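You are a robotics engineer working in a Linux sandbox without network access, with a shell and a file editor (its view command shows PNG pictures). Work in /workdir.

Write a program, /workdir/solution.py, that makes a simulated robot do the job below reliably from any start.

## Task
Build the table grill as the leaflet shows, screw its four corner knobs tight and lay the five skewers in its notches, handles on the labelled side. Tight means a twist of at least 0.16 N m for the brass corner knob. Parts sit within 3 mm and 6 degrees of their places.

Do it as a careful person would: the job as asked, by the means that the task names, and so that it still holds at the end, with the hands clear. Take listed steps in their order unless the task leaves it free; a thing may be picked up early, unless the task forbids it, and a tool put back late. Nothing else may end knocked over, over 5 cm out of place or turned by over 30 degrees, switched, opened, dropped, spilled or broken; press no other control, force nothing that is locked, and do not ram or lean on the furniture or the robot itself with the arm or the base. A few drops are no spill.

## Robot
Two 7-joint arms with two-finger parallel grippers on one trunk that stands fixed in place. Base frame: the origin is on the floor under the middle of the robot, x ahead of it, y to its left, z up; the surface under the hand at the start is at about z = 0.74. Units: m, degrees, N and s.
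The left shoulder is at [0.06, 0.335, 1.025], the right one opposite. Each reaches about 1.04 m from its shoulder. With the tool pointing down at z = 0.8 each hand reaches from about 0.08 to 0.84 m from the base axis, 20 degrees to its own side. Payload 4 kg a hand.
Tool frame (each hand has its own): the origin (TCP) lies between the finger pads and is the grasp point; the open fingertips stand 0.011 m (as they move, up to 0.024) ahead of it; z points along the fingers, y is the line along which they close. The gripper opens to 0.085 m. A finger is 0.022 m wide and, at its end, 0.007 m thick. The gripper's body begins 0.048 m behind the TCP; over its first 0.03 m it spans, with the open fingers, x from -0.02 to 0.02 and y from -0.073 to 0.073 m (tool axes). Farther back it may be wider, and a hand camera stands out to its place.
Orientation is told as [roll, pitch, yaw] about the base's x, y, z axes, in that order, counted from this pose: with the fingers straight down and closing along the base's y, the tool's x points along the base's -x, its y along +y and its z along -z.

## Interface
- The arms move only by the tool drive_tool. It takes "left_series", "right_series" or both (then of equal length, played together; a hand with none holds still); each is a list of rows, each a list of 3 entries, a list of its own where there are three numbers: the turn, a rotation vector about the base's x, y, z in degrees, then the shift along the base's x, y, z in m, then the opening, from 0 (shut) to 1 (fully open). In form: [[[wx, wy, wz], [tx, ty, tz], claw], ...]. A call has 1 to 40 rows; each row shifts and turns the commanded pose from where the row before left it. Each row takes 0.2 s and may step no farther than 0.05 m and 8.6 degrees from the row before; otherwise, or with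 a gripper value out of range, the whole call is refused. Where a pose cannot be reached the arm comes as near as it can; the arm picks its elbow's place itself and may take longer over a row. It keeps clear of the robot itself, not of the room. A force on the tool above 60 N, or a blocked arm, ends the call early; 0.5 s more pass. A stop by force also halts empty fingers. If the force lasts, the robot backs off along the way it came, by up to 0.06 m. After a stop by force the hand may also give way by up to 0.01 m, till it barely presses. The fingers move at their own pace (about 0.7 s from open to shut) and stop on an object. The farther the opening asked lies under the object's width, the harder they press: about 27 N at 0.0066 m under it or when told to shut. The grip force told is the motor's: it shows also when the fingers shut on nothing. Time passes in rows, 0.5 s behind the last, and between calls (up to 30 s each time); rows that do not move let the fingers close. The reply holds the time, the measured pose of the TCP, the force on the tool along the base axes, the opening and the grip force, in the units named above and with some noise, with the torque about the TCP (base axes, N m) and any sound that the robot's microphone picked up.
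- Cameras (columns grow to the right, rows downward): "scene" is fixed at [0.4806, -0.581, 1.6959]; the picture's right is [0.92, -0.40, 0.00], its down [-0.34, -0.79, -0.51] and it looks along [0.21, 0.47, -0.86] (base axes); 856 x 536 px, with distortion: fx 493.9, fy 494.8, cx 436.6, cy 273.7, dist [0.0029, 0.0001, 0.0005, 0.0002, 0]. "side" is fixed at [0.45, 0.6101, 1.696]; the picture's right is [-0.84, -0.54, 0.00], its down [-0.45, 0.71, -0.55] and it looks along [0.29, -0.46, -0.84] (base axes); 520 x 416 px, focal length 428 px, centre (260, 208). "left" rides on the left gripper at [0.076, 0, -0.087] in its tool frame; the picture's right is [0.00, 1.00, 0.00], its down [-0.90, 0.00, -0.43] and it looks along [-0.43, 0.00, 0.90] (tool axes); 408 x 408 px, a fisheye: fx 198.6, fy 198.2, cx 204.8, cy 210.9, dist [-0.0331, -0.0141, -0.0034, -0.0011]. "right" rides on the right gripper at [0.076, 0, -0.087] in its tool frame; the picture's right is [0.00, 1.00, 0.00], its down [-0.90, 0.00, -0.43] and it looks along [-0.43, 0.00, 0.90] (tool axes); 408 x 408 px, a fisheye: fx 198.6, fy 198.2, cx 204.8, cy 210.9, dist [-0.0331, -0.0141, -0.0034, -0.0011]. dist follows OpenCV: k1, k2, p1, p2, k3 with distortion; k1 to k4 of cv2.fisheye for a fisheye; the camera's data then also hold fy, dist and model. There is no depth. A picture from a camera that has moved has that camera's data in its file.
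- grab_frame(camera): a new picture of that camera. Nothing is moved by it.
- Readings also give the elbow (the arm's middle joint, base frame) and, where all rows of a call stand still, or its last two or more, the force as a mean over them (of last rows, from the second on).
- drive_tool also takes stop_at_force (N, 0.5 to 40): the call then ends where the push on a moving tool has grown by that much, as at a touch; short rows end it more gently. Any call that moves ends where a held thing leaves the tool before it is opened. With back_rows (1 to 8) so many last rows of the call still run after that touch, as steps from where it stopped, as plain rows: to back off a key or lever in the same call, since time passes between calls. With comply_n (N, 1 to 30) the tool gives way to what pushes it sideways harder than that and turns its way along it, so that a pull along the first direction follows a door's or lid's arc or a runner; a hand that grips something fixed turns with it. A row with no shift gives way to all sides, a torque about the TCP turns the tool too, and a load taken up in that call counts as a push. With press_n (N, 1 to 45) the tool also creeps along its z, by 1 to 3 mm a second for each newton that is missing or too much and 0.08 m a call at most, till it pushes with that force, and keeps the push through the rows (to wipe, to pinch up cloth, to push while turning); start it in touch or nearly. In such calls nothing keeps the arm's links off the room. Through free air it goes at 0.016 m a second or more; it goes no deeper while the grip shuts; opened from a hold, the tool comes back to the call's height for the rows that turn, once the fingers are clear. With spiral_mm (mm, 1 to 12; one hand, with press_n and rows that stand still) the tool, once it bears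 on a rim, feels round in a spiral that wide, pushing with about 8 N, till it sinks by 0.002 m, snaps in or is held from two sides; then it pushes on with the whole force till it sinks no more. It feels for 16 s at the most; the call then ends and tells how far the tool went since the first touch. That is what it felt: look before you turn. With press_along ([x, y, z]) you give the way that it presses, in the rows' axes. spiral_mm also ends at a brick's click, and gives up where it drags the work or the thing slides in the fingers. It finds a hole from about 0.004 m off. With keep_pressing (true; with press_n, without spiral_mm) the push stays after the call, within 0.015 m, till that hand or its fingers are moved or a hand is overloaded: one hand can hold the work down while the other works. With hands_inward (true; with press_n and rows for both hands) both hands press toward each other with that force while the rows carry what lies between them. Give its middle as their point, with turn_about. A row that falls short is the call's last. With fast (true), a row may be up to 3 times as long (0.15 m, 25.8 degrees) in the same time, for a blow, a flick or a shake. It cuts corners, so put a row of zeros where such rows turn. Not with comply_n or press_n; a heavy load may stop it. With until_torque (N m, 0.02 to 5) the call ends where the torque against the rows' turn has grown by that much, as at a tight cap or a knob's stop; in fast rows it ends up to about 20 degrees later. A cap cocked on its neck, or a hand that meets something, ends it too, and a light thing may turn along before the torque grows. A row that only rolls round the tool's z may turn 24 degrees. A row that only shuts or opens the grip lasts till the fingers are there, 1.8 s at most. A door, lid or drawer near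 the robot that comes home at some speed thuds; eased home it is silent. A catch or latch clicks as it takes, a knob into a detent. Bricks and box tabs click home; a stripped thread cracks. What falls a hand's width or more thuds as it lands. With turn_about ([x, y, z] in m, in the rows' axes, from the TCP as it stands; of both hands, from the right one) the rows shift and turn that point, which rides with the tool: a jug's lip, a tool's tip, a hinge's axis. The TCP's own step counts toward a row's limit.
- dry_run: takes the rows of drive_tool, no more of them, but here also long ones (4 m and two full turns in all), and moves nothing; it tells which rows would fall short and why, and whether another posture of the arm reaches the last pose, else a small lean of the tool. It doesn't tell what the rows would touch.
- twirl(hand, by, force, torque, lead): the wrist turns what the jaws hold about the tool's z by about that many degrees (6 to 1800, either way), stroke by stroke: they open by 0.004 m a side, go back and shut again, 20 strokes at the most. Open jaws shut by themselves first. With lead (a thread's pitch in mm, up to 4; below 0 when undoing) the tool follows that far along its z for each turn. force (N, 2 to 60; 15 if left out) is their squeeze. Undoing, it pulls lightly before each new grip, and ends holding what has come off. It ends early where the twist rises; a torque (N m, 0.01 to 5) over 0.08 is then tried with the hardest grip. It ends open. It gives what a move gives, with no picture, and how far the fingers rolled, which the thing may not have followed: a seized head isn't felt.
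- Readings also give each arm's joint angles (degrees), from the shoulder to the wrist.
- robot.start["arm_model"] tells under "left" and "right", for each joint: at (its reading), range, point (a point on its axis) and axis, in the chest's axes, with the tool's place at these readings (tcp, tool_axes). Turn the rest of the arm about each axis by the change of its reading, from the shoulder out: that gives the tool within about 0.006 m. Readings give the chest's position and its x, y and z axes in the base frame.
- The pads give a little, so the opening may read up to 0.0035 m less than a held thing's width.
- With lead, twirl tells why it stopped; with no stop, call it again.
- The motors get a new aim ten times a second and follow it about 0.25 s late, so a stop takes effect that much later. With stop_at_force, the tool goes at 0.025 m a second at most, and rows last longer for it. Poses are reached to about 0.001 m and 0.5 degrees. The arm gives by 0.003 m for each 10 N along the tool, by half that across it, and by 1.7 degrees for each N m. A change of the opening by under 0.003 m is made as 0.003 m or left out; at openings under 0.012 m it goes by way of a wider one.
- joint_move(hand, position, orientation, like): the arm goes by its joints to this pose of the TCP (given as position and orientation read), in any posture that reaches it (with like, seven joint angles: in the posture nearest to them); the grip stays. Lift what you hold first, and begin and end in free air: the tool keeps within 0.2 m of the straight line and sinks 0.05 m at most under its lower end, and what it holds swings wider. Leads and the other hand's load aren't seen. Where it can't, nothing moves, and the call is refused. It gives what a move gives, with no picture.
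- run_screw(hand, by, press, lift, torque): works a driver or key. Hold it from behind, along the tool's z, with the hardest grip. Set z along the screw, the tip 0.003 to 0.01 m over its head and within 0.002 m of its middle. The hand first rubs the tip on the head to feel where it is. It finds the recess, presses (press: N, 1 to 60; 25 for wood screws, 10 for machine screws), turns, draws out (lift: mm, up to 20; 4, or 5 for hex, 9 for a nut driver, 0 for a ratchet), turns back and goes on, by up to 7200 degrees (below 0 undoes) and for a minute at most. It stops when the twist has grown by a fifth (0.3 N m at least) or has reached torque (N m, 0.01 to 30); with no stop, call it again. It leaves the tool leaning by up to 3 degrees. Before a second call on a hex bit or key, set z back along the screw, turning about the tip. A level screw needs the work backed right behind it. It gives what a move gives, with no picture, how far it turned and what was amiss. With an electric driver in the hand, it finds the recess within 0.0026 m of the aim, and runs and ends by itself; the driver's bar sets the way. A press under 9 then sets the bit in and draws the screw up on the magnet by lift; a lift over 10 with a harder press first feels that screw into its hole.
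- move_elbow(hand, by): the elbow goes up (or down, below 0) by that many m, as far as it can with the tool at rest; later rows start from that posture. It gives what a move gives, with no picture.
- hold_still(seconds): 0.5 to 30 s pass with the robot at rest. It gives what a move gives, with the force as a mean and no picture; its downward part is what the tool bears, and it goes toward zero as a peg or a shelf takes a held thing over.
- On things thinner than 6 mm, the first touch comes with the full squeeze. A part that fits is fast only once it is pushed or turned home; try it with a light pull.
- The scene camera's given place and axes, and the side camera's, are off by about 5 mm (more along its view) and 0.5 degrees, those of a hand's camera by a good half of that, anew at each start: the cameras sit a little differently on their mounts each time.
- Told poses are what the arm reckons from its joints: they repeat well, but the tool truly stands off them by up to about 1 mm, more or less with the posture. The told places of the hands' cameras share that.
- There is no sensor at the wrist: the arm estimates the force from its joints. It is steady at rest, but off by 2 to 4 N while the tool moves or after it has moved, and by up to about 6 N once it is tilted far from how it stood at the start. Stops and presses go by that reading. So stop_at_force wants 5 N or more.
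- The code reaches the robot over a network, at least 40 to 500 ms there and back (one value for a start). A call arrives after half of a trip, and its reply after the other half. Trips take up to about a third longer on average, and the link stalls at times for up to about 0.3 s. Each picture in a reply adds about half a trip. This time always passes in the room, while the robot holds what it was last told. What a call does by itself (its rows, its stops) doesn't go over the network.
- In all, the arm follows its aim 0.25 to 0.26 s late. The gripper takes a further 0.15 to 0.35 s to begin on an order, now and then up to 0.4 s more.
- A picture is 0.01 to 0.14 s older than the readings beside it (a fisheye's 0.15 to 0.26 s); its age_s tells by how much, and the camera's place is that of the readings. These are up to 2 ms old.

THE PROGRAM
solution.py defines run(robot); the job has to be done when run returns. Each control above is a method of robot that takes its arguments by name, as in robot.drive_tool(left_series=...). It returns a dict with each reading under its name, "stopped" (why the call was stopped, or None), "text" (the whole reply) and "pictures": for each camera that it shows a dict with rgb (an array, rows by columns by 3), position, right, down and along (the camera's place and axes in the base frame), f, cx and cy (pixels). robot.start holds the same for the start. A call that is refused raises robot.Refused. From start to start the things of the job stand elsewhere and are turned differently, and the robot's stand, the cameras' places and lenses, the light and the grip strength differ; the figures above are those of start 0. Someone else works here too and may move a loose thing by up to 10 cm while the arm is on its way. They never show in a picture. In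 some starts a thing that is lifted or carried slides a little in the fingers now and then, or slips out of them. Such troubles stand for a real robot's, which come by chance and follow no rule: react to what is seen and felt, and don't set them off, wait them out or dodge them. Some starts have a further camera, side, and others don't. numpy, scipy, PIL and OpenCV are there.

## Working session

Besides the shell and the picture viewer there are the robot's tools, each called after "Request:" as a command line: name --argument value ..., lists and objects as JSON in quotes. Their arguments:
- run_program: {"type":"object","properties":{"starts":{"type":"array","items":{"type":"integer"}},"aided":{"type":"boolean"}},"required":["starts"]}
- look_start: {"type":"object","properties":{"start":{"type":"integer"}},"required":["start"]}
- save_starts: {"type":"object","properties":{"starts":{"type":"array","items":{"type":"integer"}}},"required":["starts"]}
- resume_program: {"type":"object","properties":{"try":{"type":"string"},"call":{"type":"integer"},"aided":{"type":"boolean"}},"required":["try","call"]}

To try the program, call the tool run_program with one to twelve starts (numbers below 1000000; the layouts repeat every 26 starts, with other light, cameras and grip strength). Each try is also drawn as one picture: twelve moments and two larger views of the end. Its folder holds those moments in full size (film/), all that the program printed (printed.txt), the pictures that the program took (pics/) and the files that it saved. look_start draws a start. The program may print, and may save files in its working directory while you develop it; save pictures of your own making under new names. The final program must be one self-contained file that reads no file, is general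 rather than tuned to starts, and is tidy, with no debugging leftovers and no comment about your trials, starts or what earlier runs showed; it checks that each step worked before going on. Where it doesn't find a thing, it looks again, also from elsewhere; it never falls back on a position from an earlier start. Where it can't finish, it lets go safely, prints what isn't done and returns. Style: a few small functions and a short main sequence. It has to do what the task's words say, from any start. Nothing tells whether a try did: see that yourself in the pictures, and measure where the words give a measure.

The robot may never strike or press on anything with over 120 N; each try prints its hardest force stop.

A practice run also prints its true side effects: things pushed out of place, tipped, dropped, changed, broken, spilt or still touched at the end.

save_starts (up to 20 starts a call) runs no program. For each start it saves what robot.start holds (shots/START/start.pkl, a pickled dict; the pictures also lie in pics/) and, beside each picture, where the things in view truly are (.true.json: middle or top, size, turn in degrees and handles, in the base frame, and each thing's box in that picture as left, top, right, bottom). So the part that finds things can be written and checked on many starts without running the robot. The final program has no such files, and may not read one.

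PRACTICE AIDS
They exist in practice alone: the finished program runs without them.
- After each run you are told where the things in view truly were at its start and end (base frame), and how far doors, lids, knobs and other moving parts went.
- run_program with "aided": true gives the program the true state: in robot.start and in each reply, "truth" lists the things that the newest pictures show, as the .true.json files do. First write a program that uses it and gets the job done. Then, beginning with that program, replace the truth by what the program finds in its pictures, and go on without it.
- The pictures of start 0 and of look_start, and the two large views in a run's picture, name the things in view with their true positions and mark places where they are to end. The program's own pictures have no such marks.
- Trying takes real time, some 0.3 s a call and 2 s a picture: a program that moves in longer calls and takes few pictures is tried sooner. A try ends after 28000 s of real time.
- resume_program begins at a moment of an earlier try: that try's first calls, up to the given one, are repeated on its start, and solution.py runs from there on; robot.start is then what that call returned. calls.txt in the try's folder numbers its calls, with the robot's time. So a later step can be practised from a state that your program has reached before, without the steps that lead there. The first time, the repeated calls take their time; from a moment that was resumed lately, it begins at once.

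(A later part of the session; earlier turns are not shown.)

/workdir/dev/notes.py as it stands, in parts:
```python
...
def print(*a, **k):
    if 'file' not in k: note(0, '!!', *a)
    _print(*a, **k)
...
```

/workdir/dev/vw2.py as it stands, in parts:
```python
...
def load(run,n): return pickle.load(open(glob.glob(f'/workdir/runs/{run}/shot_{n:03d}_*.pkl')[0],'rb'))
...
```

```bash
cd /workdir && cat > tmp/tr.py <<'E'
import pickle,sys
run,key=sys.argv[1:3]
for n in map(int,sys.argv[3:]):
    d=pickle.load(open('runs/%s/p%03d.pkl'%(run,n),'rb')); s=d['state']
    print(n,'%.0f'%s['time'],d['arm'],[(t['name'][-4:],t['centre'],t['yaw'],t['tilt']) for t in s.get('truth') or [] if any(k in t['name'] for k in key.split(','))])
E
python3 tmp/tr.py 025_start42 knob,pan 116 117 118 119 120 121 125 126 130 | cut -c1-330; grep -h "knob height" runs/025*/log.txt | cut -c1-215 | grep -B1 "[a-z]: \|None" ; grep -h "knob height" runs/025*/log.txt | awk '{for(i=1;i<=NF;i++) if($i=="height") printf "%.1f ", $(i+1)*1000}'; sed -n '/1268/,/1300/p' runs/025_start42/calls.txt | head -20
```

```text
116 1268 right [('knob', [0.77, 0.005, 0.862], 174.0, 0), ('knob', [0.64, 0.265, 0.862], -23.0, 0), ('knob', [0.639, 0.004, 0.893], 131.0, 1), ('knob', [0.77, 0.265, 0.862], 162.0, 0), (' pan', [0.705, 0.135, 0.801], -90.0, 0)]
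117 1301 right [('knob', [0.782, -0.033, 0.862], -177.0, 0), ('knob', [0.614, 0.204, 0.862], -15.0, 0), ('knob', [0.654, -0.053, 0.868], 64.0, 0), ('knob', [0.742, 0.224, 0.862], 171.0, 0), (' pan', [0.698, 0.085, 0.801], -81.0, 0)]
118 1304 right [('knob', [0.782, -0.033, 0.862], -177.0, 0), ('knob', [0.614, 0.204, 0.862], -15.0, 0), ('knob', [0.654, -0.053, 0.868], 64.0, 0), ('knob', [0.742, 0.224, 0.862], 171.0, 0), (' pan', [0.698, 0.085, 0.801], -81.0, 0)]
119 1306 right [('knob', [0.782, -0.033, 0.862], -177.0, 0), ('knob', [0.614, 0.204, 0.862], -15.0, 0), ('knob', [0.654, -0.053, 0.868], 64.0, 0), ('knob', [0.742, 0.224, 0.862], 171.0, 0), (' pan', [0.698, 0.085, 0.801], -81.0, 0)]
120 1311 right [('knob', [0.782, -0.033, 0.862], -177.0, 0), ('knob', [0.614, 0.204, 0.862], -15.0, 0), ('knob', [0.654, -0.053, 0.868], 64.0, 0), ('knob', [0.742, 0.224, 0.862], 171.0, 0), (' pan', [0.698, 0.085, 0.801], -81.0, 0)]
121 1314 right [('knob', [0.782, -0.033, 0.862], -177.0, 0), ('knob', [0.614, 0.204, 0.862], -15.0, 0), ('knob', [0.654, -0.053, 0.868], 64.0, 0), ('knob', [0.742, 0.224, 0.862], 171.0, 0), (' pan', [0.698, 0.085, 0.801], -81.0, 0)]
125 1326 left [('knob', [0.782, -0.033, 0.862], -177.0, 0), ('knob', [0.614, 0.204, 0.862], -15.0, 0), ('knob', [0.654, -0.053, 0.868], 64.0, 0), ('knob', [0.742, 0.224, 0.862], 171.0, 0)]
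126 1329 left [('knob', [0.782, -0.033, 0.862], -177.0, 0), ('knob', [0.614, 0.204, 0.862], -15.0, 0), ('knob', [0.654, -0.053, 0.868], 64.0, 0), ('knob', [0.742, 0.224, 0.862], 171.0, 0)]
130 1342 right [('knob', [0.782, -0.033, 0.862], -177.0, 0), ('knob', [0.614, 0.204, 0.862], -15.0, 0), ('knob', [0.654, -0.053, 0.868], 64.0, 0), ('knob', [0.742, 0.224, 0.862], 171.0, 0)]
 635 c191 p93   knob height 0.003452407382053213
 653 c191 p93   knob height -0.0007475926179467685 None first touch: [-0.0002, 0.0005, -0.0006] chest position: [-0.0002, -0.0, 1.0246] chest axes: [[1.0, 0.0, 0.0003], [0.0, 1.0, 0.0], [-0.0003, 0.0, 1.0]]
--
1060 c204 p100   knob height 0.005959368564543044
1064 c204 p100   knob height -0.00034063143545703944 stopped in row 2 (right hand): it sank and bears again, or is held from two sides; the commanded pose is now the measured one 0, 1.0]] stops so far: 1 stopped in 
1267 c220 p106   knob height 0.004744547344949668
1270 c220 p106   knob height -0.0006554526550504036 stopped in row 2 (right hand): it sank and bears again, or is held from two sides; the commanded pose is now the measured one 0, 1.0]] stops so far: 1 stopped in r
--
1274 c265 p116   knob height 0.00597393278620284
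1291 c265 p116   knob height -0.0006260672137970991 None : [-0.0002, -0.0002, -0.0014] chest position: [-0.0005, -0.0001, 1.0248] chest axes: [[1.0, 0.0, 0.0004], [0.0, 1.0, 0.0001], [-0.0004, -0.0001, 1.0]]
--
 715 c213 p97   knob height 0.004202952488253864
 733 c213 p97   knob height -0.005497047511746067 None he first touch: [0.0048, -0.0016, -0.0059] chest position: [0.0001, 0.0, 1.025] chest axes: [[1.0, 0.0, 0.0001], [0.0, 1.0, 0.0], [-0.0001, 0.0, 1.0]]
--
1582 c284 p118   knob height 0.0036182306838428158
1599 c284 p118   knob height 0.002718230683842804 None irst touch: [-0.0006, -0.0003, -0.0011] chest position: [-0.0, -0.0001, 1.0248] chest axes: [[1.0, 0.0, 0.0], [0.0, 1.0, -0.0001], [0.0, 0.0001, 1.0]]
3.5 -0.7 -0.4 -0.1 1.6 8.5 2.6 8.1 2.3 5.3 -0.9 0.0 5.6 0.5 1.1 1.2 0.3 -0.9 -0.7 0.6 2.9 -2.0 -0.7 6.4 0.4 4.6 -0.5 4.2 -1.2 3.7 -1.0 0.3 -0.4 6.0 -0.3 4.7 -0.7 -1.1 -0.1 5.5 -0.4 0.9 -0.5 -0.5 0.4 6.0 -0.6 3.8 -0.4 0.6 -0.3 -0.0 4.2 -5.5 0.2 4.6 -0.5 -0.0 0.8 -1.3 0.2 0.7 -0.0 0.7 0.2 0.5 5.4 0.3 3.6 2.7 4.3 3.7 550 1268.0 s drive_tool
551 1268.1 s grab_frame
552 1269.7 s drive_tool
553 1270.7 s drive_tool
554 1271.7 s drive_tool
555 1273.6 s drive_tool
556 1291.0 s drive_tool
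557 1292.9 s drive_tool
558 1294.8 s drive_tool
559 1297.1 s drive_tool
560 1299.3 s drive_tool
561 1301.0 s drive_tool
562 1301.1 s grab_frame
563 1303.6 s drive_tool
564 1303.7 s grab_frame
565 1305.9 s drive_tool
566 1306.0 s grab_frame
567 1311.1 s drive_tool
568 1311.2 s grab_frame
569 1313.8 s drive_tool
```

```bash
cd /workdir && for s in 47 33 36 41 48 49; do echo == $s; grep -v "travel\|merits\|strokes\|   pan " runs/025_start$s/log.txt | grep -B4 -A3 '!! While' | cut -c1-170 | head -60; done
```

```text
== 47
 335 c129 p52   line up 0.075 [ 0.4  0.2 -0.5  0.1  0.1  0.5]
 346 c130 p54   slid [-0.6  0.1 -0.  -0.2  0.   0.3] 1.02
 346 c130 p54   held long wall [769.  34. 882.] err [-0.9  0.1 -0.4] yaw 0.0 tilt 0.2/0.0
 346 c130 p54   feet [66.3 66.9] [-0.5  0.1  0.6 -0.2  0.1  0.1] [-1.2, 0.0, 0.7]
 356 c130 p54 !! While fitting long wall 1: the long wall did not go in.
 367 c132 p56   slid [-0.1 -0.2  0.3 -0.  -0.1 -0.1] 1.04
 367 c132 p56   held long wall [769.  34. 913.] err [-0.6  0.4  0.6] yaw -0.0 tilt 0.6/1.0
 367 c132 p56   line up 0.097 [-0.   0.4  0.6  0.6  0.   0.1]
--
 376 c133 p58   line up 0.075 [ 0.6 -0.8 -0.7 -1.2 -0.2 -0.1]
 388 c135 p60   slid [-0.5 -0.1 -1.  -0.1  0.3  0.3] 1.02
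 388 c135 p60   held long wall [770.  35. 881.] err [-0.3 -0.1  0.2] yaw 0.1 tilt 0.7/1.0
 388 c135 p60   feet [65.5 66.8] [0.3 0.2 0.2 0.6 0.3 0.2] [-1.5, -0.3, 0.1]
 398 c135 p60 !! While fitting long wall 1: the long wall did not go in.
 409 c137 p62   slid [-0.2 -0.1 -0.3 -0.  -0.  -0. ] 1.05
 409 c137 p62   held long wall [769.  34. 912.] err [-0.6  0.4  0.1] yaw -0.5 tilt 0.1/0.0
 409 c137 p62   line up 0.097 [-0.2 -0.   0.1  0.1  0.1 -0.4]
--
 424 c139 p66   line up 0.075 [ 0.5 -0.3  0.   0.1 -0.  -0.1]
 435 c141 p68   slid [-0.3 -0.2 -0.1 -0.1  0.1  0.4] 1.01
 435 c141 p68   held long wall [769.  34. 882.] err [0.1 0.5 0.8] yaw 0.1 tilt 0.1/0.0
 435 c141 p68   feet [66.9 66.7] [ 0.2  0.4  0.8 -0.1 -0.   0.2] [-0.2, -0.4, -0.4]
 445 c141 p68 !! While fitting long wall 1: the long wall did not go in.
 456 c143 p70   slid [ 0.3  0.  -0.5  0.  -0.2  0. ] 1.03
 456 c143 p70   held long wall [769.  35. 912.] err [-0.7 -0.1  0. ] yaw 0.2 tilt 0.2/0.0
 456 c143 p70   line up 0.097 [ 0.5  0.3  0.   0.2 -0.1 -0.6]
--
 466 c144 p72   line up 0.075 [ 0.  -0.   0.3 -0.1 -0.   0.1]
 476 c145 p74   slid [ 0.3 -0.3 -0.  -0.2  0.1  0.3] 1.04
 476 c145 p74   held long wall [770.  34. 882.] err [-0.  -0.4  0.6] yaw -0.3 tilt 0.3/0.0
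 476 c145 p74   feet [66.2 66.9] [-0.6 -0.2  0.6  0.2  0.2 -0.1] [-1.6, 0.6, 0.9]
 485 c145 p74 !! While fitting long wall 1: the long wall did not go in.
 496 c147 p76   slid [-0.2  0.2 -0.4 -0.  -0.1  0. ] 1.05
 496 c147 p76   held long wall [770.  34. 911.] err [-0.3  0.7  0.5] yaw 0.1 tilt 0.6/1.0
 496 c147 p76   line up 0.097 [-0.7  0.1 -0.5  0.6 -0.  -0.8]
--
 505 c148 p78   line up 0.075 [-0.1 -0.3 -0.2 -0.1 -0.1  0.1]
 516 c150 p80   slid [ 0.2 -0.2  0.1 -0.2  0.1  0.2] 1.01
 516 c150 p80   held long wall [770.  34. 882.] err [-0.2 -0.   0.1] yaw -0.3 tilt 0.2/0.0
 516 c150 p80   feet [66.6 67.5] [-0.3 -0.1  1.1 -0.1  0.2 -0.1] [-2.4, 0.6, 0.6]
 526 c150 p80 !! While fitting long wall 1: the long wall did not go in.
 537 c152 p82   slid [-0.  -0.  -0.2  0.1 -0.1  0.1] 1.06
 537 c152 p82   held long wall [770.  34. 911.] err [-0.8  0.3  0.5] yaw -0.4 tilt 0.2/0.0
 537 c152 p82   line up 0.097 [ 0.2 -0.8 -0.5 -0.1 -0.2 -0.1]
== 33
 151 c101 p27     shut in? end wall 0.5
 151 c101 p27     shut in? skewer 2.5
 151 c101 p27 plan grate left 0.7 True [608. 422. 746.] lean 20 slant 0 
 164 c104 p29 gone grate 0.49 0.13 [608. 422. 746.]
 164 c104 p29 !! While fitting grate 2: the grate is not where it was.
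 174 c108 p32     grate 1.00 1.00 1.00 0.42
 174 c111 p32   found grate [626. 367. 754.] err [ 0.8 -0.8  0.2] yaw -0.4 tilt 0.6/0.0
 174 c112 p32     shut in? end wall 1.6
--
1704 c276 p172 plan skewer right 4.8 True [ 656. -228.  761.] lean 9 slant 7 
1710 c277 p174   refined 0.80 0.75 skewer [ 750. -229.  758.] err [ 0.  -1.9 -1.7] yaw -0.1 tilt 0.3/0.0
1710 c277 p174 plan skewer right 4.8 True [ 655. -229.  759.] lean 9 slant 7 
1712 c278 p175 gone skewer 0.70 0.45 [ 655. -229.  759.]
1712 c278 p175 !! While fitting skewer 5: the skewer is not where it was.
1721 c280 p178     skewer 0.79 0.79 0.40 0.28
1721 c280 p178   found skewer [ 750. -228.  760.] err [ 0.2 -1.3  0.4] yaw -0.3 tilt 0.3/0.0
1721 c281 p178 plan skewer right 4.8 True [ 655. -228.  761.] lean 9 slant 7 
== 36
  83 c 86 p20     shut in? knob 3.0
  83 c 87 p20     shut in? skewer 2.6
  83 c 87 p20 plan grate left 4.1 True [949. 323. 746.] lean 30 slant 0 
 123 c 90 p22 gone grate 0.22 0.27 [949. 323. 746.]
 123 c 90 p22 !! While fitting grate 1: the grate is not where it was.
 134 c 93 p25     grate 1.05 1.04 0.98 0.40 0.40
 134 c 96 p25   found grate [905. 269. 753.] err [-0.3  0.4 -0.7] yaw 0.1 tilt 0.5/0.0
 134 c 96 p25     shut in? end wall 0.0
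--
 212 c112 p33   refined 0.99 0.79 grate [660. 426. 753.] err [ 1.2  0.7 -0.7] yaw -0.2 tilt 0.2/0.0
 212 c112 p33 plan grate left 1.5 True [660. 426. 745.] lean 20 slant 0 
 218 c115 p34   refined 0.95 1.01 grate [660. 426. 753.] err [ 0.6  1.1 -0.6] yaw -0.2 tilt 0.2/0.0
 229 c115 p34   gap 0.0118 short [ 0.1  0.5  0.2 -0.2 -0.4 -0.2]
 234 c116 p34 !! While fitting grate 2: the grate has slipped from the hand.
 242 c118 p37     grate 1.01 1.00 0.97 0.39
 242 c120 p37   found grate [639. 428. 754.] err [ 1.2  0.2 -0.1] yaw -0.2 tilt 0.1/0.0
 242 c120 p37     shut in? end wall 0.0
--
1427 c228 p121 plan knob right 4.5 True [ 788. -229.  749.] lean 32 slant 0 
1439 c233 p123   refined 0.82 0.79 knob [ 788. -229.  750.] err [ 0.8 -0.1 -1.8] yaw 0.0 tilt 0.0/0.0
1439 c234 p123 plan knob right 3.7 True [ 788. -229.  750.] lean 32 slant 0 
1451 c238 p124   refined 0.67 0.69 knob [ 788. -230.  751.] err [ 0.9 -0.8 -0.9] yaw 0.0 tilt 90.0/0.0
1451 c238 p124 !! While fitting knob 4: the knob lies otherwise than it seemed.
1451 c239 p124     shut in? skewer 2.6
1451 c245 p124 plan knob right 20.3 False [ 788. -230.  751.] lean 64 slant 0 [ 561. -233.  752.]
1471 c250 p126   refined 0.72 0.83 knob [ 788. -228.  752.] err [1.4 0.7 0. ] yaw 0.0 tilt 90.0/0.0
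1471 c251 p126 !! While fitting knob 4: there is no way to move the knob.
1486 c253 p129     knob 0.74 0.49 0.20 0.09
1486 c255 p129   found knob [ 788. -228.  752.] err [ 0.6  0.6 -0.3] yaw 0.0 tilt 90.0/0.0
1486 c255 p129     shut in? skewer 2.6
== 41
1740 c462 p142   refined 0.82 0.76 knob [ 698. -344.  751.] err [-0.8 -0.5 -1.1] yaw 0.0 tilt 0.0/0.0
1740 c463 p142 plan knob right 1.8 True [ 698. -344.  751.] lean 16 slant 0 
1750 c466 p143   refined 0.87 1.05 knob [ 699. -344.  752.] err [-0.3  0.1 -0.4] yaw 0.0 tilt 0.0/0.0
1760 c466 p143   gap 0.0 short [-0.5 -1.  -0.3  0.2  0.2 -0. ]
1760 c466 p143 !! While fitting knob 4: the knob is not where it was.
1769 c468 p146     knob 0.98 0.40 -0.59 -29.63
1769 c472 p146   found knob [ 756. -294.  752.] err [-0.2 -0.2  0.3] yaw 0.0 tilt 0.0/0.0
1769 c473 p146 plan knob right 1.4 True [ 756. -294.  752.] lean 16 slant 0 
== 48
 738 c214 p98   line up 0.025 [ 0.7 -0.4 -0.6  0.1 -0.1  0.1]
 744 c214 p98   knob height 0.0002008309738572578
 745 c214 p98   heard thud drive_tool
 752 c216 p100 gone knob -0.27 -0.23 [771. 164. 868.]
 752 c216 p100 !! While fitting knob 1: the knob is not where it was.
 761 c217 p103     knob 0.80 0.80 -0.19 -0.22 -0.24 -0.27 -0.68
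 761 c219 p103   found knob [741. 204. 754.] err [ 0.7 -0.   1.7] yaw 0.0 tilt 180.0/180.0
 761 c220 p103     shut in? skewer 2.6
== 49
 502 c157 p69     shut in? skewer 2.5
 502 c157 p69     shut in? skewer 4.9
 502 c157 p69 plan end wall left 2.0 True [514.   8. 758.] lean 15 slant 58 
 515 c158 p71 gone end wall -0.06 0.36 [514.   8. 758.]
 515 c158 p71 !! While fitting end wall 2: the end wall is not where it was.
 525 c162 p74     end wall 0.85 0.85 0.85 -0.00
 525 c164 p74   found end wall [546. 143. 762.] err [-1.  0.  1.] yaw -0.0 tilt 35.5/36.0
 525 c164 p74     shut in? skewer 2.5
```

```bash
cd /workdir && awk '$2>345 && $2<368' runs/025_start47/calls.txt | tr '\n' ';'; echo; awk '$2>545 && $2<590' runs/025_start47/calls.txt | tr '\n' ';'; echo; grep -v "travel\|merits\|strokes\|   pan " runs/025_start47/log.txt | awk '$1>280 && $1<330 || $1>545 && $1<600' | cut -c1-170; python3 tmp/tr.py 025_start47 grate,pan,notched 54 56 | cut -c1-400; ls runs/025_start47/pics | head -3; S=1.5 C=3 python3 dev/pk.py 025_start47 53 54 55
```

```text
165 345.7 s drive_tool;166 345.9 s grab_frame;167 346.3 s grab_frame;168 349.5 s drive_tool;169 353.2 s drive_tool;170 354.7 s drive_tool;171 356.3 s drive_tool;172 361.0 s drive_tool;173 362.6 s drive_tool;174 363.8 s drive_tool;175 365.0 s drive_tool;176 366.1 s drive_tool;177 367.2 s drive_tool;178 367.5 s grab_frame;179 367.8 s grab_frame;
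292 545.2 s drive_tool;293 546.3 s drive_tool;294 546.5 s grab_frame;295 546.9 s grab_frame;296 549.1 s drive_tool;297 550.2 s drive_tool;298 551.4 s drive_tool;299 557.3 s drive_tool;300 557.6 s grab_frame;301 557.9 s grab_frame;302 561.1 s drive_tool;303 564.4 s drive_tool;304 566.6 s drive_tool;305 568.0 s drive_tool;306 568.2 s grab_frame;307 571.9 s drive_tool;308 575.1 s drive_tool;309 575.3 s grab_frame;310 577.4 s drive_tool;311 577.7 s grab_frame;312 585.5 s drive_tool;313 588.3 s drive_tool;314 588.5 s grab_frame;
 294 c123 p47   refined 0.87 0.78 long wall [671. 245. 778.] err [ 1.  -0.3  0.4] yaw 0.0 tilt 1.4/0.0
 294 c123 p47 plan long wall right 6.9 True [671. 245. 778.] lean 55 slant 0 
 300 c126 p48   refined 0.84 1.07 long wall [670. 245. 778.] err [-0.1 -0.3 -0.3] yaw 0.1 tilt 0.6/0.0
 310 c126 p48   gap 0.002 short [-0.4 -0.2  0.8 -0.   0.1 -0.1]
 326 c128 p50   slid [-1.3  0.2 -0.   0.   0.2 -0.1] 1.04
 326 c128 p50   held long wall [769.  34. 912.] err [-0.2  0.6  0.4] yaw -0.3 tilt 0.5/0.0
 326 c128 p50   line up 0.097 [-1.   0.8  0.4  0.4  0.3 -0.1]
 546 c153 p84   slid [-0.4  0.  -0.3 -0.  -0.1  0.2] 1.00
 546 c153 p84   held long wall [769.  34. 890.] err [-0.8  0.3  0.5] yaw -0.2 tilt 0.2/0.0
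 546 c153 p84   line up 0.075 [-0.4  0.2 -0.5 -0.2  0.1 -0.1]
 557 c154 p86   slid [ 1.  -0.2  0.4 -0.   0.2  0.2] 1.02
 557 c154 p86   held long wall [770.  35. 882.] err [-0.1 -0.4 -0.2] yaw -0.3 tilt 0.1/0.0
 557 c154 p86   feet [66.8 66.9] [ 0.5 -0.3  0.8 -0.1  0.  -0.1] [-1.1, -0.4, 0.5]
 577 c157 p89   refined 1.03 1.10 long wall [769.  34. 816.] err [-0.7 -0.1  0.6] yaw -0.2 tilt 0.4/0.0
 577 c157 p89 misfit long wall 0.26
 577 c157 p89     shut in? end wall 0.1
 577 c157 p89     shut in? end wall 0.2
 577 c158 p89     shut in? knob 2.6
 577 c158 p89     shut in? skewer 2.5
 577 c158 p89 plan long wall left 0.2 True [671. 297. 777.] lean 0 slant 0 
 592 c160 p91   refined 1.05 1.11 long wall [670. 297. 777.] err [-0.1 -0.4 -0.7] yaw -0.1 tilt 0.4/0.0
 592 c160 p91 plan long wall left 0.2 True [670. 297. 777.] lean 0 slant 0 
 598 c162 p92   refined 0.97 0.87 long wall [670. 296. 777.] err [-0.2 -0.8 -0.6] yaw -0.1 tilt 0.9/0.0
54 346 left [('wall', [0.77, 0.034, 0.882], 90.0, 0), ('rate', [0.706, 0.095, 0.788], -90.0, 0), ('wall', [0.67, 0.297, 0.778], 0.0, 0), ('rate', [0.705, -0.028, 0.788], -90.0, 0), (' pan', [0.705, 0.035, 0.801], -90.0, 0)]
56 367 left [('wall', [0.77, 0.034, 0.912], 90.0, 1), ('rate', [0.706, 0.095, 0.788], -90.0, 0), ('wall', [0.67, 0.297, 0.778], 0.0, 0), ('rate', [0.705, -0.028, 0.788], -90.0, 0), (' pan', [0.705, 0.035, 0.801], -90.0, 0)]
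000_left.json
000_left.png
000_right.json
```

View /workdir/tmp/o.png

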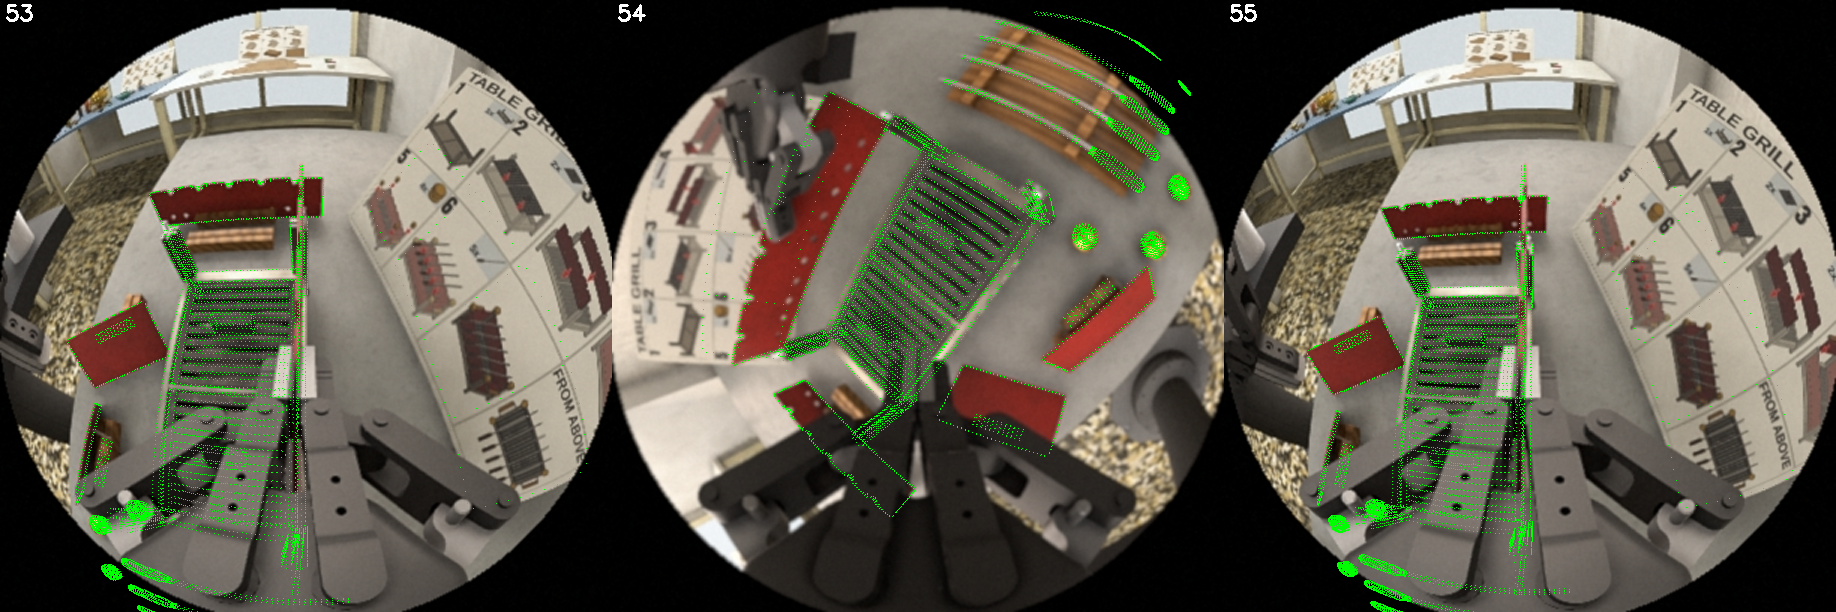

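```bash
cd /workdir && wc -l src/*.py && cat src/g_skills.py
```

```text
   210 src/a_geometry.py
   417 src/b_parts.py
   367 src/c_vision.py
   227 src/d_arms.py
   246 src/e_shop.py
   149 src/f_plan.py
   415 src/g_skills.py
  2031 total


# ---------------------------------------------------------------- handling the parts

def lift_clear(shop, arm):
    """Lifts the load until it is free, and draws it out sideways from under whatever overhangs it."""
    solids, heights = solids_of(shop.besides(arm.load)), np.arange(0.004, 0.12, 0.004)[:, None] * Z
    poses = arm.pose + heights
    free = (solids.clearance(poses, arm.balls[-len(arm.load.kind.hull):]) > 0.002) & np.isfinite(arm.strain(poses))
    low = poses[free.argmax()]
    for out in low + np.vstack([0 * X] + [size * turn(Z, range(0, 360, 30)) @ X for size in (0.015, 0.03, 0.06, 0.1, 0.15)]):
        way = Pose.join([Pose(np.linspace(low.p, out.p, 10), low.R), out + heights[::2]])
        if np.isfinite(arm.strain(way[:14])).all() and not solids.bar(way, arm.balls, 0.006):
            break
    else:
        out = low
    if norm(out.p - low.p) > 0: note(0, 'drawn out', (out.p - low.p) * 1000)  #dev
    arm.move(low, out, out + Z * max(0.03 + arm.pose.p[2] - low.p[2], 0.004), step=0.005)


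def pick(shop, plan, views):
    arm, thing, grasp = plan.arm, plan.thing, plan.grasp
    shop.park(shop.other(arm))
    thing.pose, arm.opening = plan.start, grasp.opening
    shop.go(arm, (thing.pose @ grasp.pick).back(0.055))
    shop.refine(thing, views + [shop.look(arm)], 0.2)
    tool = thing.pose @ grasp.pick
    if np.abs((plan.start @ grasp.pick).twist_to(tool)).max() > 16:
        raise Trouble(f"the {thing.kind.name} lies otherwise than it seemed")
    arm.settle(tool.back(0.035))
    arm.move(tool, step=0.005, stop_at_force=6)
    short = tool.twist_to(arm.pose)
    if norm(short[:3]) > 4:
        raise Trouble(f"the fingers met something on the way to the {thing.kind.name}")
    arm.open_to(0)
    note(1, 'gap', arm.gap, 'short', short)  #dev
    if not max(0.4 * grasp.width, grasp.width - 0.005) < arm.gap < max(grasp.width + 0.004, grasp.opening - 0.016):
        raise Gone(thing)
    arm.load, arm.hold = thing, grasp.hold.nudged(short * IN_PADS)
    arm.grasp, arm.plan = grasp._replace(hold=arm.hold), plan


def let_go(arm):
    arm.load.pose = arm.pose @ arm.hold.inv()
    arm.load = None
    arm.open_to(arm.grasp.width + RELEASE)
    arm.move(arm.pose.back(0.04), step=0.015)


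def lower(arm, pose, force=6):
    """Lowers the load to a pose or until it bears on something; tells how far above the pose it is then."""
    tool = pose @ arm.hold
    arm.move(tool + -0.0015 * Z, step=0.005, stop_at_force=force)
    return arm.pose.p[2] - tool.p[2]


def put_down(shop, arm, pose):
    shop.go(arm, pose @ arm.hold + 0.025 * Z)
    lower(arm, pose)
    let_go(arm)


def shake_down(arm, start, end, size):
    """Lowers the load a little while it sways and twists by up to so many millimetres, to find a narrow gap."""
    reach = norm(arm.load.kind.corners[:, :2]).max() / MM
    t = np.linspace(0, 1, 25)
    sway = size * np.minimum(1, 6 * (1 - t))[:, None] * np.c_[0.7 * sin(720 * t), sin(1440 * t), 0 * t, 0 * t, 0 * t, 0 * t]
    sway[:, 5] = np.degrees(size * sin(1080 * t) / reach) * 0.7
    path = Pose(start.p + t[:, None] * (end.p - start.p), start.R).nudged(sway) @ arm.hold
    arm.drive(arm.rows(Pose.join([arm.pose, path]), 1))


class Fitting:
    """Brings a held part into its seat, guided by the cameras."""

    def __init__(self, shop, arm, seat):
        self.shop, self.arm, self.kind, self.cameras = shop, arm, arm.load.kind, [arm]
        self.seat = self.kind.like(seat, shop.pan.pose.inv() @ arm.plan.end)

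    def above(self, height, aside=0 * X):
        return self.shop.pan.pose @ (self.seat + height * Z + aside)

    def arrive(self, aside=0 * X):
        shop, arm = self.shop, self.arm
        pose = self.above(self.kind.hover, aside)
        shop.go(arm, pose @ arm.hold)
        if self.kind.watched:
            watcher, arm.load.pose = shop.other(arm), pose
            watcher.opening = 0
            points = np.vstack([self.above(h * self.kind.hover) @ self.kind.landmarks for h in (1, 0.7)])
            shop.go_to_see(watcher, points, 4 * (1 - np.abs(SIGHTS @ arm.pose.y)), arm.load)
            self.cameras.append(watcher)

    def observe(self, scale):
        self.arm.load.pose = self.arm.pose @ self.arm.hold.inv()
        views = [self.shop.look(camera) for camera in self.cameras]
        self.shop.register(views)
        self.shop.see_load(self.arm, views, scale)
        return self.arm.load.pose

    def line_up(self, height, within, aside=0 * X, scale=0.4):
        self.arm.settle(self.above(height, aside) @ self.arm.hold)
        for _ in range(3):
            pose = self.observe(scale)
            target = self.above(height, aside)
            off = norm(pose @ self.kind.corners - target @ self.kind.corners).max()
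            note(1, 'line up', height, target.twist_to(pose))  #dev
            self.arm.settle(target @ self.arm.hold)
            if off < within:
                return

    def grate(self):
        inward = -0.012 * np.sign(self.seat.p[1]) * Y
        self.arrive(inward)
        for size in (0, 1.0, 1.8):
            self.line_up(self.kind.hover, 0.002, inward, 1)
            self.arm.settle(self.above(0.009) @ self.arm.hold)
            if size:
                shake_down(self.arm, self.above(0.007), self.above(0.003), size)
            if lower(self.arm, self.above(0)) < 0.002:
                return True
        return False

    def wall(self):
        self.arrive()
        self.line_up(self.kind.hover, 0.003, scale=1)
        for size in (0.4, 0.9, 1.5, 2.5):
            self.line_up(0.075, 0.0016)
            shake_down(self.arm, self.above(0.0715), self.above(0.066), size)
            pose = self.observe(0.4)
            feet = (self.above(0).inv() @ pose @ (self.kind.corners[:8] * (1, 1, 0)))[:, 2]
            note(1, 'feet', feet[[0, -1]] * 1000, self.above(0.066).twist_to(pose), self.arm.read('force'))  #dev
            if feet.max() < 0.0685:
                self.arm.move(self.above(0.06) @ self.arm.hold, step=0.002)
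                return any(lower(self.arm, self.above(0), 8) < 0.003 for _ in range(3))
        return False

    def knob(self):
        """One that bears too high is on the stud's rim, or has slid in the fingers; feeling round settles that."""
        arm = self.arm
        self.arrive()
        for _ in range(2):
            self.line_up(self.kind.hover, 0.002)
            height = lower(arm, self.above(0))
            note(1, 'knob height', height)  #dev
            if height < 0.0025:
                return True
            arm.drive(arm.rows(arm.pose[None], 2), press_n=10, spiral_mm=4, press_along=[0, 0, -1])
            height = arm.pose.p[2] - (self.above(0) @ arm.hold).p[2]
            note(1, 'knob height', height, arm.state['stopped'], arm.state['text'][-150:].replace('\n', ' '))  #dev
            if "sank" in str(arm.state["stopped"]) and height > -0.007:
                return True
            arm.move(arm.pose + (self.kind.hover - height) * Z, step=0.005)
        return False

    def skewer(self):
        self.arrive()
        self.line_up(self.kind.hover, 0.004, scale=1)
        self.line_up(0.02, 0.002)
        lower(self.arm, self.above(0.002))
        return True


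FITTINGS = {GRATE: Fitting.grate, LONG_WALL: Fitting.wall, END_WALL: Fitting.wall, KNOB: Fitting.knob, SKEWER: Fitting.skewer}


def seated(shop, thing, seat):
    """Tells whether a thing, as last seen, is in a seat, and notes it. A knob may have sunk down its thread."""
    twists = (shop.pan.pose @ seat).twist_to(thing.pose @ thing.kind.same)
    if thing.kind is KNOB:
        twists[:, 2] -= twists[:, 2].clip(-THREAD / MM, 0)
        twists *= (0.5, 0.5, 0.5, 0, 0, 0) if shop.turned[seat] else 1
    misfit = np.abs(twists / thing.kind.tolerance).max(1).min()
    if misfit < 10: note(0, 'misfit', thing.kind.name, '%.2f' % misfit)  #dev
    thing.seat = seat if misfit < 1 else None
    if misfit < 1:
        thing.pose = shop.pan.pose @ seat
    return misfit < 1


def fit(shop, arm, seat):
    """Puts the part in the hand into its seat, lets go and looks whether it is in."""
    thing, shop.turned[seat] = arm.load, 0
    if not FITTINGS[thing.kind](Fitting(shop, arm, seat)):
        raise Trouble(f"the {thing.kind.name} did not go in")
    let_go(arm)
    views = [shop.look(shop.other(arm))] if thing.kind.watched else []
    views += shop.inspect(arm, thing)
    shop.register(views)
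    shop.refine(thing, views, 0.3)
    seated(shop, thing, seat)


def carry(shop, things, seat, aside=False):
    """Moves one of these things into a seat, or else aside; one that turns out to be in the seat is left there."""
    plan = plan_move(shop, things, shop.pan.pose @ seat, aside)
    thing, plan.arm.opening = plan.thing, 0
    thing.tries += 1
    views = shop.inspect(plan.arm, thing)
    if norm(thing.pose.p - shop.pan.pose @ seat.p) < 0.02:
        shop.register(views)
    shop.refine(thing, views)
    if not seated(shop, thing, seat):
        if shop.turned[seat] and thing.pose.p[2] > TABLE + 0.1:
            raise Gone(shop.pan)
        plan = plan_move(shop, [thing], shop.pan.pose @ seat, aside)
        pick(shop, plan, views)
        lift_clear(shop, plan.arm)
        if plan.final:
            return fit(shop, plan.arm, seat)
        put_down(shop, plan.arm, plan.end)
        thing.tries -= 2 - aside


def set_aside(shop, thing):
    room = plan_room(shop, thing)[1]
    if room is not shop.pan.pose:
        slide_pan(shop, room)
    carry(shop, [thing], min(thing.kind.seats, key=lambda seat: norm(shop.pan.pose @ seat.p - thing.pose.p)), True)


def slide_pan(shop, goal):
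    """Slides the pan over the table with a hand on each of its near posts."""
    grips = {arm: hand_down((-0.0618, 0.127 * arm.side, 0.108), -90 * arm.side) for arm in shop.arms}
    shop.park(shop.arms[1])
    for arm, grip in grips.items():
        arm.opening = 0.04
        shop.go(arm, shop.pan.pose @ grip + 0.06 * Z)
    shop.register([shop.look(arm) for arm in shop.arms])
    for arm, grip in grips.items():
        if arm.move(shop.pan.pose @ grip, step=0.005, stop_at_force=8):
            raise Trouble("the fingers met something on the way to a post")
    for arm in shop.arms:
        arm.open_to(0)
    way = shop.pan.pose.nudged(np.linspace(0, 1, 30)[:, None] * shop.pan.pose.twist_to(goal))
    arm.call("drive_tool", **{f"{arm.name}_series": arm.rows(way @ grip, 1) for arm, grip in grips.items()})
    left, right = (arm.pose @ grip.inv() for arm, grip in grips.items())
    shop.place_pan(levelled(left.nudged(left.twist_to(right) / 2)))
    for arm in shop.arms:
        arm.open_to(0.04)
        arm.move(arm.pose.back(0.06), step=0.015, rest=1)
    shop.register([shop.look(arm) for arm in shop.arms])


def plan_strokes(shop, knob):
    """The arm, the tool's pose on a knob's head, and how far it can roll to each side of that pose."""
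    solids, options = solids_of(shop.besides(knob)), []
    lean, toward, flip = grid(range(0, 25, 2), range(0, 360, 10), (0, 180)).T
    tools = hand_down(knob.pose @ (0.013 * Z), toward + flip, lean, toward).back(tip_reach(0.024) - 0.006)
    for arm, half in itertools.product(shop.arms, (120, 84, 60, 48, 36)):
        rolls = spun(Z, np.linspace(-half, half, 9))
        cost = arm.strain(tools[:, None] @ rolls).max(1) + lean * sin(min(half, 90)) / 3 + 120 / half
        cost += min(knob.tries, 3) * shop.random.random(len(cost))
        options += [(cost[i], arm, tools[i], half, rolls) for i in np.argsort(cost)[:10] if np.isfinite(cost[i])]
    for _, arm, tool, half, rolls in sorted(options, key=lambda option: option[0]):
        if solids.clearance(tool @ rolls + -THREAD * Z, hand_balls(KNOB_PLAY)).min() > 0:
            return arm, tool, half
    raise Trouble("no way to turn the knob")


def run_down(arm, tool, half, strokes):
    """Turns a knob by some strokes, each begun by rolling back with open fingers."""
    def roll(degrees, opening):
        return [[(0 * X).tolist(), [0, 0, 0], opening / OPEN]] + [[(degrees * tool.z).tolist(), [0, 0, 0], opening / OPEN]] * (half // 12)

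    arm.settle(tool @ spun(Z, half))
    arm.opening = 0
    arm.drive((roll(-24, KNOB_PLAY) + roll(24, 0)) * strokes, fast=True)
    note(1, 'strokes', '%.4f' % arm.gap, np.round(arm.read('ft_torque'), 2).tolist(), arm.read('force'), knob_truth(arm))  #dev
    gripped = 0.02 < arm.gap < 0.029
    arm.open_to(KNOB_PLAY)
    return gripped


def take_off(shop, knob):
    """Lifts a knob off its stud, unless it has taken the thread."""
    plan = plan_move(shop, [knob], knob.pose)
    pick(shop, plan, [])
    if plan.arm.move(plan.arm.pose + 0.02 * Z, step=0.005, stop_at_force=8):
        return let_go(plan.arm)
    knob.seat = None


def tighten(shop, seat):
    """Screws a knob down its stud by the whole length of the thread, then turns on until the twist is felt."""
    knob, full = shop.occupant(seat), 360 * THREAD / PITCH
    arm, top, half = plan_strokes(shop, knob)
    gain = 2 * half - 0.6 * angle(top.z, -Z)     # the knob lags behind leaning fingers
    note(0, 'tighten', arm.name, half, '%.0f' % angle(top.z, -Z))  #dev
    knob.tries += 1
    shop.park(shop.other(arm))
    arm.opening = KNOB_PLAY
    shop.go(arm, top @ spun(Z, half) + 0.03 * Z)
    if arm.move(top @ spun(Z, half), step=0.005, stop_at_force=6) and arm.pose.p[2] > top.p[2] + 0.004:
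        raise Gone(knob)
    while (left := full + 40 - shop.turned[seat]) > 0:
        strokes = int(np.ceil(min(left, 330) / gain))
        if not run_down(arm, top + -THREAD * shop.turned[seat] / full * Z, half, strokes):
            raise Gone(knob)
        shop.turned[seat] += gain * strokes
    arm.move(top @ spun(Z, -min(half, 45)) + -THREAD * Z, rest=1)
    replies = (arm.call("twirl", hand=arm.name, by=300, force=20, torque=TIGHT, lead=PITCH / MM) for _ in range(3))
    tight = any("rose" in str(reply["stopped"]) for reply in replies)
    note(0, 'twirl', shop.turned[seat], arm.state['stopped'], arm.state.get('fingers rolled'), knob_truth(arm))  #dev
    arm.open_to(KNOB_PLAY)
    arm.move(arm.pose + 0.04 * Z, step=0.015)
    if not tight:
        take_off(shop, knob)
        raise Trouble("the knob did not get tight")
    shop.tight.add(seat)


def install(shop, kind, seat):
    """Makes the next move toward having a part in this seat."""
    shop.started = True
    for arm in shop.arms:
        if arm.load is not None:
            return fit(shop, arm, seat) if arm.plan.final else put_back(shop, arm)
    loose = shop.loose(kind)
    in_seat = [thing for thing in loose if norm(thing.middle - shop.pan.pose @ seat @ kind.spot) < kind.hover + 0.01]
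    if not loose:
        return shop.search_around(shop.pan.pose.p)
    if not in_seat:
        shop.pan_goal = plan_slide(shop, kind, seat)
        slide = norm(shop.pan.pose.twist_to(shop.pan_goal) * (1, 1, 1, 2, 2, 2)) > 9
        for thing in itertools.chain(crowding(shop, loose), shut_in(shop, kind), blockers(shop, shop.pan_goal) if slide else ()):
            return set_aside(shop, thing)
        if slide:
            return slide_pan(shop, shop.pan_goal)
    carry(shop, in_seat or loose, seat)


def last_look(shop):
    """Makes sure that the knobs are down and that the skewers still lie in their notches."""
    shop.checked = True
    for arm in shop.arms:
        things = [thing for thing in shop.things if thing.kind in (KNOB, SKEWER) and thing.seat.p[1] * arm.side >= 0]
        shop.park(shop.other(arm))
        arm.opening = 0
        views = shop.views_of(arm, np.vstack([thing.pose @ thing.kind.landmarks[::4] for thing in things]), 3)
        shop.register(views)
        for thing in things:
            seat = thing.seat
            thing.pose += -THREAD * Z * (thing.kind is KNOB)
            shop.refine(thing, views, 0.3)
            if thing.pose.p[2] > (shop.pan.pose @ seat).p[2] - THREAD / 2:
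                shop.tight.discard(seat)
            seated(shop, thing, seat)


def put_back(shop, arm):
    """Puts the load down on the table, if it can be put there as it is held."""
    thing = arm.load
    held, rests = np.array([grasp is arm.plan.grasp for grasp in thing.kind.grasps]), itertools.islice(free_rests(shop, thing), 60)
    options = [efforts(arm, thing.kind, rest, solids_of(shop.besides(thing)), False, held) for rest in rests]
    cost, poses = min(options, key=lambda option: option[0].min())
    if np.isfinite(cost.min()):
        put_down(shop, arm, poses[held.argmax()])


def recover(shop):
    """After a trouble: gets the hands clear and empty, and looks for what has gone astray."""
    for arm in shop.arms:
        if arm.load is not None:
            lift_clear(shop, arm)
            put_back(shop, arm)
        elif shop.obstacles(arm).gaps(arm.pose, arm.balls).min(initial=1) < 0.02 or arm.gap > 0.001 and arm.opening == 0:
            arm.open_to(min(max(arm.opening, arm.gap + RELEASE * (arm.gap > 0.001)), OPEN))
            arm.move(arm.pose.back(0.04), step=0.015)
    while shop.lost:
        shop.search_around(shop.lost.pop())


def undone(shop):
    """The steps that are left, by name and in their order."""
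    steps = {} if shop.oriented else {"finding the parts": shop.get_bearings}
    for kind in PARTS:
        for number, seat in enumerate(kind.seats, 1):
            if shop.occupant(seat) is None:
                steps[f"fitting {kind.name} {number}"] = functools.partial(install, shop, kind, seat)
            if kind is KNOB and seat not in shop.tight:
                steps[f"tightening knob {number}"] = functools.partial(tighten, shop, seat)
    if not shop.checked:
        steps["the last look"] = functools.partial(last_look, shop)
    return steps


def withdraw(shop):
    """Puts back what is still held and takes the hands away."""
    for arm in shop.arms:
        with contextlib.suppress(Trouble):
            if arm.load is not None:
                put_down(shop, arm, arm.plan.start)
            shop.park(arm)


def run(robot):
    shop, tries, troubled = Shop(robot), collections.Counter(), False
    start_notes(shop)  #dev
    while steps := undone(shop):
        name = next(iter(steps))
        tries[name] += 1
        if tries[name] > 24:
            break
        try:
            recover(shop) if troubled else steps[name]()
            troubled = False
        except (Trouble, ValueError, LookupError) as trouble:
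            if not isinstance(trouble, Trouble): note(0, __import__('traceback').format_exc())  #dev
            print(f"While {name}: {trouble}.")
            troubled = True
            if isinstance(trouble, Gone):
                shop.forget(trouble.args[0])
    withdraw(shop)
    print(f"Not done: {', '.join(steps)}." if steps else "The grill is built, its knobs are tight and the skewers lie in it.")
```

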